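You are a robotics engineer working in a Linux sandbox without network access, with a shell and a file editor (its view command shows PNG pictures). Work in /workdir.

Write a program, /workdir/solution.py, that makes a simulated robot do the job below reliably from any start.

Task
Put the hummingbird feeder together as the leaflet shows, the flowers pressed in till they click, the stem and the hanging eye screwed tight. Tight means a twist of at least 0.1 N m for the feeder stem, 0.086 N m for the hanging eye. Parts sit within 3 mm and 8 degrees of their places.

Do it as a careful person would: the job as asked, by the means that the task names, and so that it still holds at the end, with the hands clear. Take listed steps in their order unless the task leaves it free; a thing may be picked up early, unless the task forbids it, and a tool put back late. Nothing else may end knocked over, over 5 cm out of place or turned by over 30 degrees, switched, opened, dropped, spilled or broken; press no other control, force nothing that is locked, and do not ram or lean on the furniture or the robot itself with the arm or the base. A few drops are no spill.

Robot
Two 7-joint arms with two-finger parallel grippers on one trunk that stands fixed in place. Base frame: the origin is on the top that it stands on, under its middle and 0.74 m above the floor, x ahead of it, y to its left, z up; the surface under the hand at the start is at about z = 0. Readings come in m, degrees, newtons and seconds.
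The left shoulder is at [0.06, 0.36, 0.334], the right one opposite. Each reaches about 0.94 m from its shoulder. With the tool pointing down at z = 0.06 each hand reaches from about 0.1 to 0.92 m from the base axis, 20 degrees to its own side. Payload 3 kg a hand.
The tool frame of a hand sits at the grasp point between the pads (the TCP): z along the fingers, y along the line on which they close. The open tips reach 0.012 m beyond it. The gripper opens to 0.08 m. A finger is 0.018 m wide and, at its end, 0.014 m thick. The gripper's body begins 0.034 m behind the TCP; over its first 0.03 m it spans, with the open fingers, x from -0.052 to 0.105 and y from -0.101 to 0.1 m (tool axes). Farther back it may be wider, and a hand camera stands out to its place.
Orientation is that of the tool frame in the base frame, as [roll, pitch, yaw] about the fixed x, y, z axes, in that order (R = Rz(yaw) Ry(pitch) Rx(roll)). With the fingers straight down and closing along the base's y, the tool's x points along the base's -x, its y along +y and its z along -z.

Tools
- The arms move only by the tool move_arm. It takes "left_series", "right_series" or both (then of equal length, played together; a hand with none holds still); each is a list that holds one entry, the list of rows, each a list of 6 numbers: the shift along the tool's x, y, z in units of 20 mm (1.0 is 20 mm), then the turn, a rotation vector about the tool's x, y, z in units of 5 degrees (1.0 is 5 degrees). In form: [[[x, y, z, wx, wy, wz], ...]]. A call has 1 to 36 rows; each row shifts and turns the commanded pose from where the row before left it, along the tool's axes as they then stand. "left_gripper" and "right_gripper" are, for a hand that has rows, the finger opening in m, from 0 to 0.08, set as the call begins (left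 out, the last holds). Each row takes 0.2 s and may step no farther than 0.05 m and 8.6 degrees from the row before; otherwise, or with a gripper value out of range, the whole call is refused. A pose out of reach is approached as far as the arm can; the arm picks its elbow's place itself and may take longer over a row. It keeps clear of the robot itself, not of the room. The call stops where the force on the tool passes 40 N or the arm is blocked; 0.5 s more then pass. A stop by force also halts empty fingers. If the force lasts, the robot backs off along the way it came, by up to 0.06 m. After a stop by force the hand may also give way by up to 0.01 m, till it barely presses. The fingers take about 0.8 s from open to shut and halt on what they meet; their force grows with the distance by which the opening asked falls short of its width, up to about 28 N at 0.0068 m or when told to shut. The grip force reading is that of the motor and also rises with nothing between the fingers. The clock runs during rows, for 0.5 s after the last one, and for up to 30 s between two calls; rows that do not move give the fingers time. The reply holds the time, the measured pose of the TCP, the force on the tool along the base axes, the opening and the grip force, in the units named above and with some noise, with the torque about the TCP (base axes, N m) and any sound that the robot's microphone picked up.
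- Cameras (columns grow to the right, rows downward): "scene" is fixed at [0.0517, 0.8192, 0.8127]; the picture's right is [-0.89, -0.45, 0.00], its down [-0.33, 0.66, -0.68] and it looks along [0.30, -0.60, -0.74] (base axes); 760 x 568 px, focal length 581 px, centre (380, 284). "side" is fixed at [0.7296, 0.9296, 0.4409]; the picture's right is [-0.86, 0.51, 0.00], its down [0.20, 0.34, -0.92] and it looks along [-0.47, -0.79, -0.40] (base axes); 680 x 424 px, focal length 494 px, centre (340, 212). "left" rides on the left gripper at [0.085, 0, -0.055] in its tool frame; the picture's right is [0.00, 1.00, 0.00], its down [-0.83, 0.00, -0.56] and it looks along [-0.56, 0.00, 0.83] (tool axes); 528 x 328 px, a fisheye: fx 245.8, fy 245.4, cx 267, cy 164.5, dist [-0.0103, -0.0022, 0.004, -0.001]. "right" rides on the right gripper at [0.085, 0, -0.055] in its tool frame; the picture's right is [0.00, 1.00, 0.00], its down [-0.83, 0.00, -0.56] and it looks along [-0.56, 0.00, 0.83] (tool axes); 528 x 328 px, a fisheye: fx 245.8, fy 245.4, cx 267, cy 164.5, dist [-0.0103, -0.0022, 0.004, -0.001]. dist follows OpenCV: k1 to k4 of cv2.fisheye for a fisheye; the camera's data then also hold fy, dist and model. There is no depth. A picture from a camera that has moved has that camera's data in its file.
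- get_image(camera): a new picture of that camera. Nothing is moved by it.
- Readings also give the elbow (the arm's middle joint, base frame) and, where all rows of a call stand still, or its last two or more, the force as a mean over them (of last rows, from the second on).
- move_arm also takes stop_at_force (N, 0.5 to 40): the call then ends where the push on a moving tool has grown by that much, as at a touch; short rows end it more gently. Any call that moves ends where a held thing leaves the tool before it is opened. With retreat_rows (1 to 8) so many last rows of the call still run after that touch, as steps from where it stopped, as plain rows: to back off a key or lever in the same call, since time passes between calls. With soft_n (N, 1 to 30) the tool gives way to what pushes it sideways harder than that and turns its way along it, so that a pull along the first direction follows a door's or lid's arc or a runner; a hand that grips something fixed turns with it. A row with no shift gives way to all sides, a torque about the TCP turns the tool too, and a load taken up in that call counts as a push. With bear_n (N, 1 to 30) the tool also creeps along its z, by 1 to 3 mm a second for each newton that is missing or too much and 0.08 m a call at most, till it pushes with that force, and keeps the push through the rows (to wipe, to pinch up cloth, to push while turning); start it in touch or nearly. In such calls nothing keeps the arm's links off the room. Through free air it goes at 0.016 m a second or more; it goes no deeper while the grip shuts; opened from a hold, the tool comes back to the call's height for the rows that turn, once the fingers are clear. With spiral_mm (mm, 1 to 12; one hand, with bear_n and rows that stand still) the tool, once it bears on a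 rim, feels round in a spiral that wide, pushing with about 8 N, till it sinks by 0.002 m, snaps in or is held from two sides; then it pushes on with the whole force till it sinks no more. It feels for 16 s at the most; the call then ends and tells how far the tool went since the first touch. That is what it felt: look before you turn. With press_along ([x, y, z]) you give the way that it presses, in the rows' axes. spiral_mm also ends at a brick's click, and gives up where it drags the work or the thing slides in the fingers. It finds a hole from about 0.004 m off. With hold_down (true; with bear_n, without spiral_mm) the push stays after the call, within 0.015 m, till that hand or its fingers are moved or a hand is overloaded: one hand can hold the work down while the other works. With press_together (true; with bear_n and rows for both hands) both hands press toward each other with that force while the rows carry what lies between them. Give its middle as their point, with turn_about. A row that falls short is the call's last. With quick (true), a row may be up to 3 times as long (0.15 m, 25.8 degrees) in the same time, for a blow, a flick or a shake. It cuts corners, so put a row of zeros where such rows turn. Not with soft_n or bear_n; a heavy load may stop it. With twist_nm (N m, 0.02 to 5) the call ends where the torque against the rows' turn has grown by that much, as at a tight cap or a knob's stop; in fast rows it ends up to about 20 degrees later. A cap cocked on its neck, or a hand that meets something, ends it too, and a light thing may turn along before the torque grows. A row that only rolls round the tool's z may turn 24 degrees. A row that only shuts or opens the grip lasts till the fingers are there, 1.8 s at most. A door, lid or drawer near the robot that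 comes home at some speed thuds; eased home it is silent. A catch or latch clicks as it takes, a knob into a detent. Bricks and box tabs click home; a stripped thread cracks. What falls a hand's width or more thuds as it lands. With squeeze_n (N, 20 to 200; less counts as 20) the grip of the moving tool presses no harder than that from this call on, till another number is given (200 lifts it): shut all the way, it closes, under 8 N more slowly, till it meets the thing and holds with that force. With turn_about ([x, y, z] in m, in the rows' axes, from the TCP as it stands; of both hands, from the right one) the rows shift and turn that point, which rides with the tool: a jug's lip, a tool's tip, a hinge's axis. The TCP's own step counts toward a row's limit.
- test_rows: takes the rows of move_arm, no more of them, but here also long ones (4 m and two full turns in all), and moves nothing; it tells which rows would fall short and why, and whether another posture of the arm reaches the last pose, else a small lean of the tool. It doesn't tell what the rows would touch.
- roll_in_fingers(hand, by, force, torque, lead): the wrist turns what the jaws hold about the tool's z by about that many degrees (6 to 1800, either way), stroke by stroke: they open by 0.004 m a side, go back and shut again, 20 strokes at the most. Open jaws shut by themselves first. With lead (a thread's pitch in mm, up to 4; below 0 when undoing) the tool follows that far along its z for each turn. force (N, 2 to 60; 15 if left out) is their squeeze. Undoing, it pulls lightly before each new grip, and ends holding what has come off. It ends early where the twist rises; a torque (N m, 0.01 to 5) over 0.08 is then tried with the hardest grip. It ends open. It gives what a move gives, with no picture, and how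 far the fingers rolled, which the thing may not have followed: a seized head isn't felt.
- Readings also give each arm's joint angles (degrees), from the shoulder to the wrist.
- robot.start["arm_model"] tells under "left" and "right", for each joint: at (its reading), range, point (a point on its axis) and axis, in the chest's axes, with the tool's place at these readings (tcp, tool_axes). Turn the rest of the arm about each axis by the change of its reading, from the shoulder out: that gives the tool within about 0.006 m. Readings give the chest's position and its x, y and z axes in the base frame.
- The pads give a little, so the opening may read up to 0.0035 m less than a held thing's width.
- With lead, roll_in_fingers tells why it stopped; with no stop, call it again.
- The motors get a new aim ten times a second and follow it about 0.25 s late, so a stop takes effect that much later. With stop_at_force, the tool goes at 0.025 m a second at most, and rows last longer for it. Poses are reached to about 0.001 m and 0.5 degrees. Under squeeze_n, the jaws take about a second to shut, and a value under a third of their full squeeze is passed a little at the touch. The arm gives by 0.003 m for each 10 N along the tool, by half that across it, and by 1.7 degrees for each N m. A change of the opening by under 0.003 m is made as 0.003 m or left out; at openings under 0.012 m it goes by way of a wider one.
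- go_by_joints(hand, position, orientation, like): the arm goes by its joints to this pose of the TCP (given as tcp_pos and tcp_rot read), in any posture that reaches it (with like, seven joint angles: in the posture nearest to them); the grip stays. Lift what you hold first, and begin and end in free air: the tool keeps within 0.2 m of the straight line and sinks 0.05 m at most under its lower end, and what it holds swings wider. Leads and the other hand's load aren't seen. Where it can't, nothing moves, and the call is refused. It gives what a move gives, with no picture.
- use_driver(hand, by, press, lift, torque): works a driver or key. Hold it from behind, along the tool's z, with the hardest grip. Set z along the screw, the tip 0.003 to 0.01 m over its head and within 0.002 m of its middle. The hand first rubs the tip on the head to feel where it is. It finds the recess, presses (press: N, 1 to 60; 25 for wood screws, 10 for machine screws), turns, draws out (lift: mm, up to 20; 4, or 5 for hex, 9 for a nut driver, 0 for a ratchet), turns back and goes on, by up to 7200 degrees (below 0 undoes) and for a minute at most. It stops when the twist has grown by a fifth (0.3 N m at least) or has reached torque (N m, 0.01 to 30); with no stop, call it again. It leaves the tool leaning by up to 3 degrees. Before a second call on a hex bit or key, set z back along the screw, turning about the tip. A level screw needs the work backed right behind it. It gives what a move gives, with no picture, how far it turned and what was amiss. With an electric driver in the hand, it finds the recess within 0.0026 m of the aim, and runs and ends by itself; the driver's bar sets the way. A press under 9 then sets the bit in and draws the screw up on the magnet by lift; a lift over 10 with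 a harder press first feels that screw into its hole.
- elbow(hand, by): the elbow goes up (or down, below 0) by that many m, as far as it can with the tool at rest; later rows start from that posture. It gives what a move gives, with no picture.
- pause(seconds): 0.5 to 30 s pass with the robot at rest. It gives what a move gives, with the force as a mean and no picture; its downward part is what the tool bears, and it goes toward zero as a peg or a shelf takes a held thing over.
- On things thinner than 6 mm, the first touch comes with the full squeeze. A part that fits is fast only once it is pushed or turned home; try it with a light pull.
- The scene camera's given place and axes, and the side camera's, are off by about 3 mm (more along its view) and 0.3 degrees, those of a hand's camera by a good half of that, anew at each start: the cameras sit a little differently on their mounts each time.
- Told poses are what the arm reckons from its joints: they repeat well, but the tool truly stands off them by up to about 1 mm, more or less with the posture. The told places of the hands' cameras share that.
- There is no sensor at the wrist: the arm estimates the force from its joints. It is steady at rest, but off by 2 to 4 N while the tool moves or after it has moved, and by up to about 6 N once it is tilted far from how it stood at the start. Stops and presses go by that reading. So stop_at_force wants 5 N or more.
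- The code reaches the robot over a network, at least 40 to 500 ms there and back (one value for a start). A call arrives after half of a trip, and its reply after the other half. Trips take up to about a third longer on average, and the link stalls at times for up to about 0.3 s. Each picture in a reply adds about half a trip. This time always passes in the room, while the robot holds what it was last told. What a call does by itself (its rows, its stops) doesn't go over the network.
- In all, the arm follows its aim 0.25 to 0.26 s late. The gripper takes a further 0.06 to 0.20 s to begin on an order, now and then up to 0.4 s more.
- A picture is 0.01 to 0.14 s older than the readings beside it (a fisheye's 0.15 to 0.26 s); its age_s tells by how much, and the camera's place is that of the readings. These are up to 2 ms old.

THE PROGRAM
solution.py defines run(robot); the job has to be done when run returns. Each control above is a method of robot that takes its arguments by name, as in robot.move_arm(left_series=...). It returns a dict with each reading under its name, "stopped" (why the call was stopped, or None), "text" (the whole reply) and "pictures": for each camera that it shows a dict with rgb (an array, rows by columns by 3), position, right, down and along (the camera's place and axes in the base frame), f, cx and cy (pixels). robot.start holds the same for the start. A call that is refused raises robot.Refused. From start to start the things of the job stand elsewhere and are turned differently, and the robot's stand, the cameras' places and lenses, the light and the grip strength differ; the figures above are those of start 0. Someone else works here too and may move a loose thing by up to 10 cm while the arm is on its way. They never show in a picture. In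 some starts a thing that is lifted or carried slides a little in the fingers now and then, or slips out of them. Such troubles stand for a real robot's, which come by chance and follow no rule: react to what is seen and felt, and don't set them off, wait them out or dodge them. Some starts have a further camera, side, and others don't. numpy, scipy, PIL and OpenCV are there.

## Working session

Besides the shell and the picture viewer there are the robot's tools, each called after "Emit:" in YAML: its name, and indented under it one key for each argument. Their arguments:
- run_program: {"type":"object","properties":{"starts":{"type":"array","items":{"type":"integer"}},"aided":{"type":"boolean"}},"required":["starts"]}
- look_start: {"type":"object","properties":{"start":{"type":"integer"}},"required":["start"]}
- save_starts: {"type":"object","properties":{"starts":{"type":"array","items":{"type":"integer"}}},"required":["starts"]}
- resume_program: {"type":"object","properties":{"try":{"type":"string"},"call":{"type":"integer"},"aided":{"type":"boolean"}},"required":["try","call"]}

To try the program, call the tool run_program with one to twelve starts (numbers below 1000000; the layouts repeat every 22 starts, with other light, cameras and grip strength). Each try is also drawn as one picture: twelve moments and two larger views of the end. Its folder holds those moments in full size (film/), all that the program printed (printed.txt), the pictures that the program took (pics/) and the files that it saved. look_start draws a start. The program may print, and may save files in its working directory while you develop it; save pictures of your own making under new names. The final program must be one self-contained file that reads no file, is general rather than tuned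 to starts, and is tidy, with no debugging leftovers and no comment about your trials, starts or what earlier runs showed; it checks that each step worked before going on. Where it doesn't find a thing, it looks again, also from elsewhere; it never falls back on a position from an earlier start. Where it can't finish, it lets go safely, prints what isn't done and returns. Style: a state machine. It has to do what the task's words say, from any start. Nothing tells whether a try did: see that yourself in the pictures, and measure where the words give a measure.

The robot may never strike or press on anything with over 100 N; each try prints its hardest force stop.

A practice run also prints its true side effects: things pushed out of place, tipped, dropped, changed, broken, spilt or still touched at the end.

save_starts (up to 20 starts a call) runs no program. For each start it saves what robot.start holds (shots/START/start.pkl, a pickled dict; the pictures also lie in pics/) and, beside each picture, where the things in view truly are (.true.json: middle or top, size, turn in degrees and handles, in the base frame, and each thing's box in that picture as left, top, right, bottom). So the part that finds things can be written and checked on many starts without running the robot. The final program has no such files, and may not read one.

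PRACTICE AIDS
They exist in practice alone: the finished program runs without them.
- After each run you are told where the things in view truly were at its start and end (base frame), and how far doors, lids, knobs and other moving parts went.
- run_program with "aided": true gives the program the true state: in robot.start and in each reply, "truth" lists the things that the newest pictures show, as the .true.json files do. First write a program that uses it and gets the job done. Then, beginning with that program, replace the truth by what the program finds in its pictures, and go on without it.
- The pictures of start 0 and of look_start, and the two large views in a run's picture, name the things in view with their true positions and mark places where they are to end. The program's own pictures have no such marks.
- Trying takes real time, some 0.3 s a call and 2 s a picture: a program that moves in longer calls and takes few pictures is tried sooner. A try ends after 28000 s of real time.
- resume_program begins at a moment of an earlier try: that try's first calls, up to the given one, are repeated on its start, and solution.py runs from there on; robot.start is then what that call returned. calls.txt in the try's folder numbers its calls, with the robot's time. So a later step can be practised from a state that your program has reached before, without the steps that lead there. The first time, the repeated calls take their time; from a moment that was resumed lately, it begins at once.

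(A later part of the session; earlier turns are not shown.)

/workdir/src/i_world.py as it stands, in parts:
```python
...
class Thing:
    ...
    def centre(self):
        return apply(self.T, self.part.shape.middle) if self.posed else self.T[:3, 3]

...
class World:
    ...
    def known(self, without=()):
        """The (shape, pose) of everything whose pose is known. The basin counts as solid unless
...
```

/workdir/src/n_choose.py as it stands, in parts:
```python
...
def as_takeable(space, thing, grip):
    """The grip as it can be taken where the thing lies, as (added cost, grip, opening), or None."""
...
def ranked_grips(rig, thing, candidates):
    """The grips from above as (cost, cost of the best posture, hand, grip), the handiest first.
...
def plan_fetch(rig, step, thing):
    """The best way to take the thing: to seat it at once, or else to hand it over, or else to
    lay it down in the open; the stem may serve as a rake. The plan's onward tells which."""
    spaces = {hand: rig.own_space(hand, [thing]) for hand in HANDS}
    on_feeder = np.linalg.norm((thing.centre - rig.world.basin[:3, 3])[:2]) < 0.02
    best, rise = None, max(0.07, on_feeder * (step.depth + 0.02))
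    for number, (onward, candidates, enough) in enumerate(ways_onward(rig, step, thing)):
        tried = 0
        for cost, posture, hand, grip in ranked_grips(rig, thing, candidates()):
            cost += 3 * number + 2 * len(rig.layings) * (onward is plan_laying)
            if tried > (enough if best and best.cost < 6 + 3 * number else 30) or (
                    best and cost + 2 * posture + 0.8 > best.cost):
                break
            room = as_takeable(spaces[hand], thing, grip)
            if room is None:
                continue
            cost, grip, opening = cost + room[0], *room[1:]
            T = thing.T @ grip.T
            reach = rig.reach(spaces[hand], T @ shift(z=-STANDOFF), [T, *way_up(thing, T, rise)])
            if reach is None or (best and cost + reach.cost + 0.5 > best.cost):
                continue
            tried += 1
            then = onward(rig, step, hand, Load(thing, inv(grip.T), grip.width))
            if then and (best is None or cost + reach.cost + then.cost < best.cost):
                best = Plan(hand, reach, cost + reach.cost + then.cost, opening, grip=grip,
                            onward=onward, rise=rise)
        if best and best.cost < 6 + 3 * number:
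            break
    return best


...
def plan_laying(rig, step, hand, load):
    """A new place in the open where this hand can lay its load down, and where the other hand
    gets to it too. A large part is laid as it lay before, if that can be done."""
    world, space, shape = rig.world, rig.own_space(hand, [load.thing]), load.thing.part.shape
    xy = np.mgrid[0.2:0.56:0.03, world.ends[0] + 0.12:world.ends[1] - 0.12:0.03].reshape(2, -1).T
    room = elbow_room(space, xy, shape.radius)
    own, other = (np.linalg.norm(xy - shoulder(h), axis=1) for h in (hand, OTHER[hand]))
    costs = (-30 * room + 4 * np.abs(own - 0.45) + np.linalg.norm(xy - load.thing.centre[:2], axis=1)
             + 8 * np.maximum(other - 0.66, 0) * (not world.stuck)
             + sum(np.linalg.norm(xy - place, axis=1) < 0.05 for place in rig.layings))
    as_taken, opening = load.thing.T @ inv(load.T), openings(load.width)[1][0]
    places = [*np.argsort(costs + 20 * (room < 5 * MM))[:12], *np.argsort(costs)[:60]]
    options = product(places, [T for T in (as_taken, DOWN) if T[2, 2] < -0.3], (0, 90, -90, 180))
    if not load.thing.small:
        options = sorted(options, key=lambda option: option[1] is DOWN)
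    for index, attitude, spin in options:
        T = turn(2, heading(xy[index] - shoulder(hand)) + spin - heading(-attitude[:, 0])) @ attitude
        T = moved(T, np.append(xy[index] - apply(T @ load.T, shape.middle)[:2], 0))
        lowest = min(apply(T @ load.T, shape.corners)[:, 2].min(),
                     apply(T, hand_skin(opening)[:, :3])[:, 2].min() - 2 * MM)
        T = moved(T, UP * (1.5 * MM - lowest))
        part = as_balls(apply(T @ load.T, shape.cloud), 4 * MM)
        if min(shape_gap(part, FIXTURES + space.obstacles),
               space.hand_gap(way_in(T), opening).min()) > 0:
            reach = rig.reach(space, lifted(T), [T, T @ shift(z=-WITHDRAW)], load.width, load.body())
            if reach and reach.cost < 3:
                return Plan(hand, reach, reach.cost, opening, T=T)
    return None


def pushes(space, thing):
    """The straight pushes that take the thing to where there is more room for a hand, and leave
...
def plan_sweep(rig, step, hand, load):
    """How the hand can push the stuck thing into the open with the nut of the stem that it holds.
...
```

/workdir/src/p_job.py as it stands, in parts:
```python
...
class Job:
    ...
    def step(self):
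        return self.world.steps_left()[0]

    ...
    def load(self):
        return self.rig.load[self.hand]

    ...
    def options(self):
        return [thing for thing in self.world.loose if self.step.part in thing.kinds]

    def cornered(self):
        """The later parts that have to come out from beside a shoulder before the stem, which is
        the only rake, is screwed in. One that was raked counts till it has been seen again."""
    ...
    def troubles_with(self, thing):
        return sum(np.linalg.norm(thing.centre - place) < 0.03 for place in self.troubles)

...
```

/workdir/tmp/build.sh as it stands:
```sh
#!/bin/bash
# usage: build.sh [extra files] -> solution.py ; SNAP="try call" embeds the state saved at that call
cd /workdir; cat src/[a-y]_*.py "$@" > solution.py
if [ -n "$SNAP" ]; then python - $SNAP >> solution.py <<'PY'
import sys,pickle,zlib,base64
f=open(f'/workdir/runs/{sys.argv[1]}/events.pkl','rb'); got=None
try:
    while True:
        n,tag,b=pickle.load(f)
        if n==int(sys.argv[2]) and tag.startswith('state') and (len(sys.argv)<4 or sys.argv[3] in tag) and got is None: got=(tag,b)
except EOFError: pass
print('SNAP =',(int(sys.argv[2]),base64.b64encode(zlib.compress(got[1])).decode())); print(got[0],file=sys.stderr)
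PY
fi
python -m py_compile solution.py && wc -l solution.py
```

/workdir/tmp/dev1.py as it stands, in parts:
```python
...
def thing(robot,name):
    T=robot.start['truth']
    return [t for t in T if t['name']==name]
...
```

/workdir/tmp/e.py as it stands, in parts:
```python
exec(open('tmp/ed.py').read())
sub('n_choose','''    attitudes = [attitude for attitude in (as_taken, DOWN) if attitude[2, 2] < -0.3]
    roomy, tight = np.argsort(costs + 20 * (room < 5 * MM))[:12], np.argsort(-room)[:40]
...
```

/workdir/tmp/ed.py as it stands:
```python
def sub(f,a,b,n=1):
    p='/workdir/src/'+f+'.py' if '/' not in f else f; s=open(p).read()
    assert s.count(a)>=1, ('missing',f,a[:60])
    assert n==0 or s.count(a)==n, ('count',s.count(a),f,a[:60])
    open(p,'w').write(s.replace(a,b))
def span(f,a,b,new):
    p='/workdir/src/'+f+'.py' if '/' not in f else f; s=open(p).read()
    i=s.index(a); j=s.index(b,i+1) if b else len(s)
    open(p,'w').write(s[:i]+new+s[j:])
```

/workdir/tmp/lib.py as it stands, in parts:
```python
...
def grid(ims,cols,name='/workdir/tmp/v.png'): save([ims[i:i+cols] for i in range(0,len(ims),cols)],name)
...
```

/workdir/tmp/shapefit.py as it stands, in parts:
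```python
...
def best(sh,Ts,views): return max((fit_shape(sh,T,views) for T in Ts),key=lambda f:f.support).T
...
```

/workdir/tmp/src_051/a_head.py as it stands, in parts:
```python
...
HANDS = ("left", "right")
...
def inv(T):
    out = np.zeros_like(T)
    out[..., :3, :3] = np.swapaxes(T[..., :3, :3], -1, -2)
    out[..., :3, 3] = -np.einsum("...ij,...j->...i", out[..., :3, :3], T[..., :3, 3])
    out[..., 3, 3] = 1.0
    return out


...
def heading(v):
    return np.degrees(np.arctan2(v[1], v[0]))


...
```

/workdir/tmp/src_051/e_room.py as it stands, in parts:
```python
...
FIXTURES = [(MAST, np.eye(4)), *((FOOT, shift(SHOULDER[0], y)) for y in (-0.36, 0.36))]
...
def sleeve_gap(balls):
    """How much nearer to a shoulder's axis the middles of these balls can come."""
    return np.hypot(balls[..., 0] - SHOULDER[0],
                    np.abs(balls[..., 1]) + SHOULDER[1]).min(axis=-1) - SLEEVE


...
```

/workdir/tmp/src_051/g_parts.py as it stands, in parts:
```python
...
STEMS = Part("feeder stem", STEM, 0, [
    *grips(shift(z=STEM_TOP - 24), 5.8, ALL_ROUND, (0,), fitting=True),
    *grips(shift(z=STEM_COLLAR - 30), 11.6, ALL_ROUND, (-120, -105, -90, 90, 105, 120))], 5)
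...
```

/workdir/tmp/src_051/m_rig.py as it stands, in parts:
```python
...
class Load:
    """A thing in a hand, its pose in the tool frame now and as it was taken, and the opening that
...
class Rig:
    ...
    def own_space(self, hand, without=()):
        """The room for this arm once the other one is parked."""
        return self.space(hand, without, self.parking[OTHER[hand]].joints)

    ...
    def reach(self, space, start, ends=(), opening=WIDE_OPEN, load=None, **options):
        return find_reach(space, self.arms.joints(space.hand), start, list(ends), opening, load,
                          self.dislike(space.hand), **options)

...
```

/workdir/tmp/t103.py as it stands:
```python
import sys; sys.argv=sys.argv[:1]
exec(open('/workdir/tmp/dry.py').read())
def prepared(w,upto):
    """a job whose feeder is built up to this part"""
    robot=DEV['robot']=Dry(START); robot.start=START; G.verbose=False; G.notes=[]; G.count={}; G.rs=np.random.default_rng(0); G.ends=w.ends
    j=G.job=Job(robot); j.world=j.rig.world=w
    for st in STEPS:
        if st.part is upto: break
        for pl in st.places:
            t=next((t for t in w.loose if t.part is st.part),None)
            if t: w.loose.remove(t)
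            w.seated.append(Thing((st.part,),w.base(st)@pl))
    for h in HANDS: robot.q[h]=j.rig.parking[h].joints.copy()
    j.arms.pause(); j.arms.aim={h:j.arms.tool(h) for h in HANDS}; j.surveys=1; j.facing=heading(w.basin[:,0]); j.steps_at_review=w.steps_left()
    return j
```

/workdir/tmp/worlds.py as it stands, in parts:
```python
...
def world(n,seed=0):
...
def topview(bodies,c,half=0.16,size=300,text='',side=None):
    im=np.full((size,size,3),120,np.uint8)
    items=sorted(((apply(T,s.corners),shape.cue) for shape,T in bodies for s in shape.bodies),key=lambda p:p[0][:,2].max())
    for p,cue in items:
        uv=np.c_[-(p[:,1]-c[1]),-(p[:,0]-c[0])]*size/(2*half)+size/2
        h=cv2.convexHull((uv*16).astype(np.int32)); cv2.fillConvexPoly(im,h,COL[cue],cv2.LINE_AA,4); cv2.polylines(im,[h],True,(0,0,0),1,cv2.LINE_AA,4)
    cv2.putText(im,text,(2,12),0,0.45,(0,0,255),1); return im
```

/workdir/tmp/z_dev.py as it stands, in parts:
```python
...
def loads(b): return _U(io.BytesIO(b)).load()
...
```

```bash
cd /workdir; export OMP_NUM_THREADS=1 OPENBLAS_NUM_THREADS=1; python - <<'E'
exec(open('tmp/ed.py').read())
sub('p_job','''        return [thing for thing in self.world.loose
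                if self.step.part is STEMS and thing.small and self.troubles_with(thing) < 7
                and (sleeve_gap(thing.centre[None]) < 0.05 or thing is self.raked and not thing.posed)]
''','''        return [thing for thing in self.world.loose
                if self.step.part is STEMS and thing.small and self.troubles_with(thing) < 7 and (
                    sleeve_gap(thing.centre[None]) < 0.05 or thing is self.raked and not thing.posed)]
''')
E
awk 'length>102' src/*.py; (nohup python tmp/dry.py 49 75 > tmp/dry_b.txt 2>&1 &); timeout 560 python tmp/dry.py 40 40 v | grep -v "^[0-9]* \(choose\|align\|insert\|release\|check\|fetch -> ALIGN\)" | cut -c1-150 | head -90
```

```text
0 survey -> CHOOSE None 
2 inspect -> FETCH None ('perch', array([ 0.22, -0.19,  0.01]), 36)
9 inspect -> FETCH left ('perch', array([ 0.49, -0.34,  0.01]), 90)
10 fetch -> HAND_OVER right 
11 hand_over -> ALIGN left 
17 inspect -> FETCH left ('perch', array([ 0.12, -0.25,  0.01]), 36)
18 fetch -> MAKE_ROOM left 
19 make_room -> CHOOSE left 
21 inspect -> FETCH left ('perch', array([ 0.31, -0.53,  0.01]), 36)
28 inspect -> FETCH right ('perch', array([ 0.12, -0.25,  0.01]), 36)
29 fetch -> MAKE_ROOM right 
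30 make_room -> INSPECT right 
31 inspect -> FETCH right ('feeder stem', array([ 0.42, -0.29,  0.05]), 0)
32 fetch -> RAKE left 
33 rake -> PUT_DOWN left 
34 put_down -> INSPECT left 
35 inspect -> CHOOSE left ('feeder stem', array([0.56, 0.5 , 0.05]), 0)
37 inspect -> FETCH left ('perch', array([ 0.06, -0.23,  0.01]), 36)
38 fetch -> MAKE_ROOM left 
39 make_room -> CHOOSE left 
41 inspect -> FETCH left ('perch', array([ 0.06, -0.23,  0.01]), 36)
42 fetch -> MAKE_ROOM left 
43 make_room -> INSPECT left 
44 inspect SETBACK the left arm has no way for its next move 
45 inspect -> FETCH left ('feeder stem', array([0.56, 0.5 , 0.05]), 0)
46 fetch -> PUT_DOWN left 
47 put_down -> INSPECT left 
48 inspect -> CHOOSE left ('feeder stem', array([0.32, 0.5 , 0.05]), 0)
50 inspect -> FETCH left ('perch', array([ 0.06, -0.23,  0.01]), 36)
51 fetch -> MAKE_ROOM left 
52 make_room -> INSPECT left 
53 inspect -> FETCH left ('feeder stem', array([0.32, 0.5 , 0.05]), 0)
54 fetch -> PUT_DOWN left 
55 put_down -> INSPECT left 
56 inspect -> CHOOSE left ('feeder stem', array([0.32, 0.5 , 0.05]), 0)
58 inspect -> FETCH left ('perch', array([ 0.06, -0.23,  0.01]), 36)
59 fetch -> MAKE_ROOM left 
60 make_room -> INSPECT left 
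61 inspect -> FETCH left ('feeder stem', array([0.32, 0.5 , 0.05]), 0)
62 fetch -> PUT_DOWN left 
63 put_down -> INSPECT left 
64 inspect -> CHOOSE left ('feeder stem', array([0.38, 0.5 , 0.05]), 0)
66 inspect -> FETCH left ('perch', array([ 0.06, -0.23,  0.01]), 36)
67 fetch -> MAKE_ROOM left 
68 make_room -> INSPECT left 
69 inspect -> FETCH left ('feeder stem', array([0.38, 0.5 , 0.05]), 0)
70 fetch -> PUT_DOWN left 
71 put_down -> INSPECT left 
72 inspect -> CHOOSE left ('feeder stem', array([0.56, 0.5 , 0.05]), 0)
74 inspect -> FETCH left ('perch', array([ 0.06, -0.23,  0.01]), 36)
75 fetch -> MAKE_ROOM left 
76 make_room -> INSPECT left 
77 inspect -> FETCH left ('feeder stem', array([0.56, 0.5 , 0.05]), 0)
78 fetch -> PUT_DOWN left 
79 put_down -> INSPECT left 
80 inspect -> CHOOSE left ('feeder stem', array([0.5 , 0.5 , 0.05]), 0)
82 inspect -> FETCH left ('perch', array([ 0.06, -0.23,  0.01]), 36)
83 fetch -> MAKE_ROOM left 
84 make_room -> INSPECT left 
85 inspect -> FETCH left ('feeder stem', array([0.5 , 0.5 , 0.05]), 0)
86 fetch -> PUT_DOWN left 
87 put_down -> INSPECT left 
88 inspect -> CHOOSE left ('feeder stem', array([0.56, 0.44, 0.05]), 0)
90 inspect -> FETCH left ('perch', array([ 0.06, -0.23,  0.01]), 36)
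91 fetch -> MAKE_ROOM left 
92 make_room -> INSPECT left 
93 inspect -> FETCH left ('feeder stem', array([0.56, 0.44, 0.05]), 0)
94 fetch -> PUT_DOWN left 
95 put_down -> INSPECT left 
96 inspect -> CHOOSE left ('feeder stem', array([0.56, 0.38, 0.05]), 0)
98 inspect -> FETCH left ('perch', array([ 0.06, -0.23,  0.01]), 36)
99 fetch -> MAKE_ROOM left 
100 make_room -> INSPECT left 
101 inspect -> FETCH left ('feeder stem', array([0.56, 0.38, 0.05]), 0)
102 fetch -> PUT_DOWN left 
103 put_down -> INSPECT left 
104 inspect -> CHOOSE left ('feeder stem', array([0.38, 0.5 , 0.05]), 0)
Not done: 1 x perch
Not done: 1 x feeder cover
Not done: 4 x feeding flower
Not done: 1 x feeder stem
Not done: 1 x rain guard
Not done: 1 x bead
Not done: 1 x ant moat
Not done: 1 x hanging eye
The last setback: the left arm has no way for its next move
106 finish -> DONE left 
40 L12 dy+0.18 FAIL perch [[60, -225]] cpu 253 {'make_room': 11, 'rake': 1, 'put_down': 9} {'inspect:the left arm has no way for its next move': 1}
```

```bash
cd /workdir; export OMP_NUM_THREADS=1 OPENBLAS_NUM_THREADS=1; grep -n "def planview" -A14 tmp/lib.py | head -20; cat > tmp/t109.py <<'E'
exec(open('/workdir/tmp/t103.py').read())
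S=pickle.load(open('/workdir/tmp/dry_40.pkl','rb')); ims=[]
for k in (32,54):
    j=loads(S[k][1]); w=j.world; t=w.stuck
    ims.append(topview(FIXTURES+w.known(),(0.2,-0.22),0.25,500,str(k)))
    sp=j.rig.own_space('left',[t,j.thing]); print([(round(g,3),d,l) for g,d,l in pushes(sp,t)])
grid(ims,2)
E
python tmp/t109.py; cat tmp/dry_b.txt
```

```text
61:def planview(bodies,centre,half=0.2,size=700,pts=()):
62-    im=np.full((size,size,3),255,np.uint8); s=size/(2*half)
63-    def P(xy): xy=np.atleast_2d(xy); return np.column_stack([size/2-(xy[:,1]-centre[1])*s,size/2-(xy[:,0]-centre[0])*s]).round().astype(np.int32)
64-    for y in (-0.36,0.36):
65-        for r in (0.1,0.158): cv2.circle(im,tuple(P(np.array([0.06,y]))[0].tolist()),int(r*s),(180,180,255),1)
66-    for k,(sh,T) in enumerate(bodies):
67-        col={'red':(220,0,0),'brass':(200,160,0),'green':(0,150,0)}.get(sh.colour,(90,90,90))
68-        for so in sh.solids:
69-            c=apply(T,so.corners if hasattr(so,'corners') else so.points)
70-            cv2.polylines(im,[cv2.convexHull(P(c))],True,col,1)
71-    for p in pts: cv2.circle(im,tuple(P(np.array(p[:2]))[0].tolist()),2,(0,0,255),-1)
72-    return im
[(np.float64(0.049), 0, np.float64(0.08)), (np.float64(0.041), 345, np.float64(0.09)), (np.float64(0.036), 120, np.float64(0.07)), (np.float64(0.034), 330, np.float64(0.11)), (np.float64(0.025), 135, np.float64(0.06)), (np.float64(0.012), 150, np.float64(0.06)), (np.float64(0.011), 315, np.float64(0.11))]
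[(np.float64(0.074), 45, np.float64(0.11)), (np.float64(0.064), 30, np.float64(0.1)), (np.float64(0.059), 15, np.float64(0.12)), (np.float64(0.046), 0, np.float64(0.13)), (np.float64(0.02), 345, np.float64(0.13))]
49 L0 dy-0.04 OK cpu 67 {'put_down': 1} {}
50 L17 dy+0.02 OK cpu 51 {'put_down': 1} {}
51 L0 dy-0.03 OK cpu 66 {} {}
52 L21 dy+0.01 OK cpu 66 {'put_down': 1} {}
```

View /workdir/tmp/v.png

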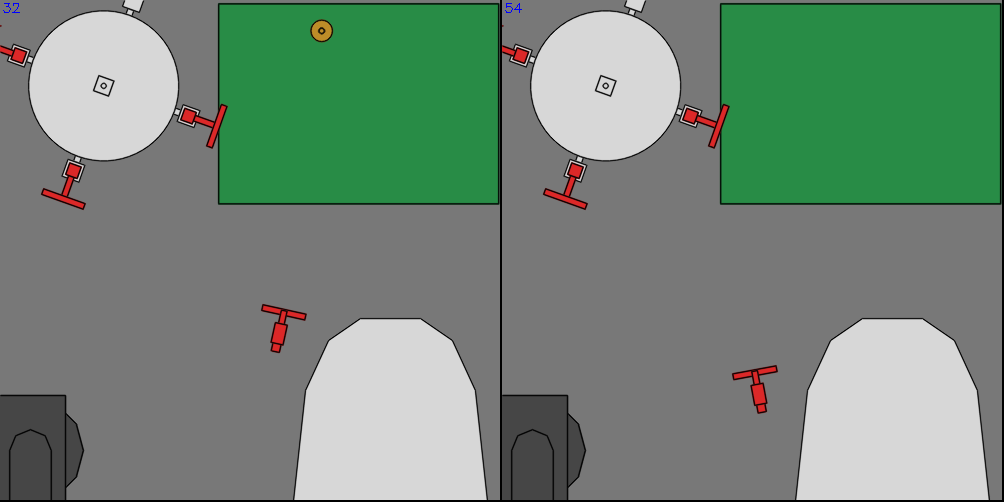

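```bash
cd /workdir; export OMP_NUM_THREADS=1 OPENBLAS_NUM_THREADS=1; cat > tmp/t110.py <<'E'
exec(open('/workdir/tmp/t103.py').read())
S=pickle.load(open('/workdir/tmp/dry_40.pkl','rb'))
for k in (32,54):
    j=loads(S[k][1]); w=j.world; t=w.stuck; st=j.thing; g=[g for g in STEMS.grips if g.fitting][0]
    for h in HANDS:
        c=time.process_time(); p=plan_sweep(j.rig,j.step,h,Load(st,inv(g.T),g.width)); print(k,h,p and (p.cost,heading(p.way),p.length,p.reach.cost),time.process_time()-c)
    print([(round(c,2),round(p,2),h) for c,p,h,g in ranked_grips(j.rig,st,[g for g in STEMS.grips if g.fitting][::4])])
E
python tmp/t110.py
```

```text
32 left (np.float64(4.473644302798398), np.float64(150.0), np.float64(0.06), np.float64(1.2060233426647236)) 5.465936044999999
32 right (np.float64(3.246296632957602), np.float64(-30.00000000000003), np.float64(0.11), np.float64(0.876054915042338)) 3.7083906969999996
[(np.float64(0.0), np.float64(0.08), 'left'), (np.float64(0.0), np.float64(0.08), 'left'), (np.float64(0.0), np.float64(0.08), 'left'), (np.float64(0.0), np.float64(0.08), 'left'), (np.float64(0.0), np.float64(0.08), 'left'), (np.float64(0.0), np.float64(0.5), 'right'), (np.float64(0.0), np.float64(0.5), 'right'), (np.float64(0.0), np.float64(0.5), 'right'), (np.float64(0.0), np.float64(0.5), 'right'), (np.float64(0.0), np.float64(0.5), 'right'), (np.float64(0.0), np.float64(0.5), 'right'), (np.float64(0.0), np.float64(0.52), 'left')]
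54 left None 4.3313514999999985
54 right (np.float64(3.5727548475737665), np.float64(29.999999999999996), np.float64(0.1), np.float64(1.5706952415026132)) 6.955751456999998
[]
```

```bash
cd /workdir; export OMP_NUM_THREADS=1 OPENBLAS_NUM_THREADS=1; python - <<'E'
exec(open('tmp/ed.py').read())
sub('n_choose','''        tried = 0
        for cost, posture, hand, grip in ranked_grips(rig, thing, candidates()):''','''        tried = []
        for cost, posture, hand, grip in ranked_grips(rig, thing, candidates()):''')
sub('n_choose','''            if tried > (enough if best and best.cost < 6 + 3 * number else 30) or (''','''            if len(tried) > (enough if best and best.cost < 6 + 3 * number else 30) or (''')
sub('n_choose','''            room = as_takeable(spaces[hand], thing, grip)
            if room is None:
                continue
            cost, grip, opening = cost + room[0], *room[1:]''','''            room = as_takeable(spaces[hand], thing, grip)
            if room is None or (onward is plan_sweep and best and hand in tried):
                continue
            cost, grip, opening = cost + room[0], *room[1:]''')
sub('n_choose','''            tried += 1
            then = onward(''','''            tried.append(hand)
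            then = onward(''')
sub('n_choose','''    costs = (-30 * room + 4 * np.abs(own - 0.45) + np.linalg.norm(xy - load.thing.centre[:2], axis=1)
             + 8 * np.maximum(other - 0.66, 0) * (not world.stuck)
''','''    shared = not world.stuck or (load.thing.part is STEMS and len(rig.layings) > 0)
    costs = (-30 * room + 4 * np.abs(own - 0.45) + np.linalg.norm(xy - load.thing.centre[:2], axis=1)
             + 8 * np.maximum(other - 0.66, 0) * shared
''')
E
timeout 400 python tmp/dry.py 40 40; cat tmp/dry_b.txt | cut -c1-200
```

```text
40 L12 dy+0.18 OK cpu 80 {'make_room': 4, 'rake': 2, 'put_down': 3} {}
49 L0 dy-0.04 OK cpu 67 {'put_down': 1} {}
50 L17 dy+0.02 OK cpu 51 {'put_down': 1} {}
51 L0 dy-0.03 OK cpu 66 {} {}
52 L21 dy+0.01 OK cpu 66 {'put_down': 1} {}
53 L0 dy-0.01 OK cpu 61 {'put_down': 1} {}
54 L17 dy-0.02 OK cpu 42 {'put_down': 1} {}
```

```bash
cd /workdir; export OMP_NUM_THREADS=1 OPENBLAS_NUM_THREADS=1; pkill -f dry.py; (nohup python tmp/dry.py 55 140 > tmp/dry_c.txt 2>&1 &); tmp/build.sh tmp/z_dev.py
```

```text
3324 solution.py
```

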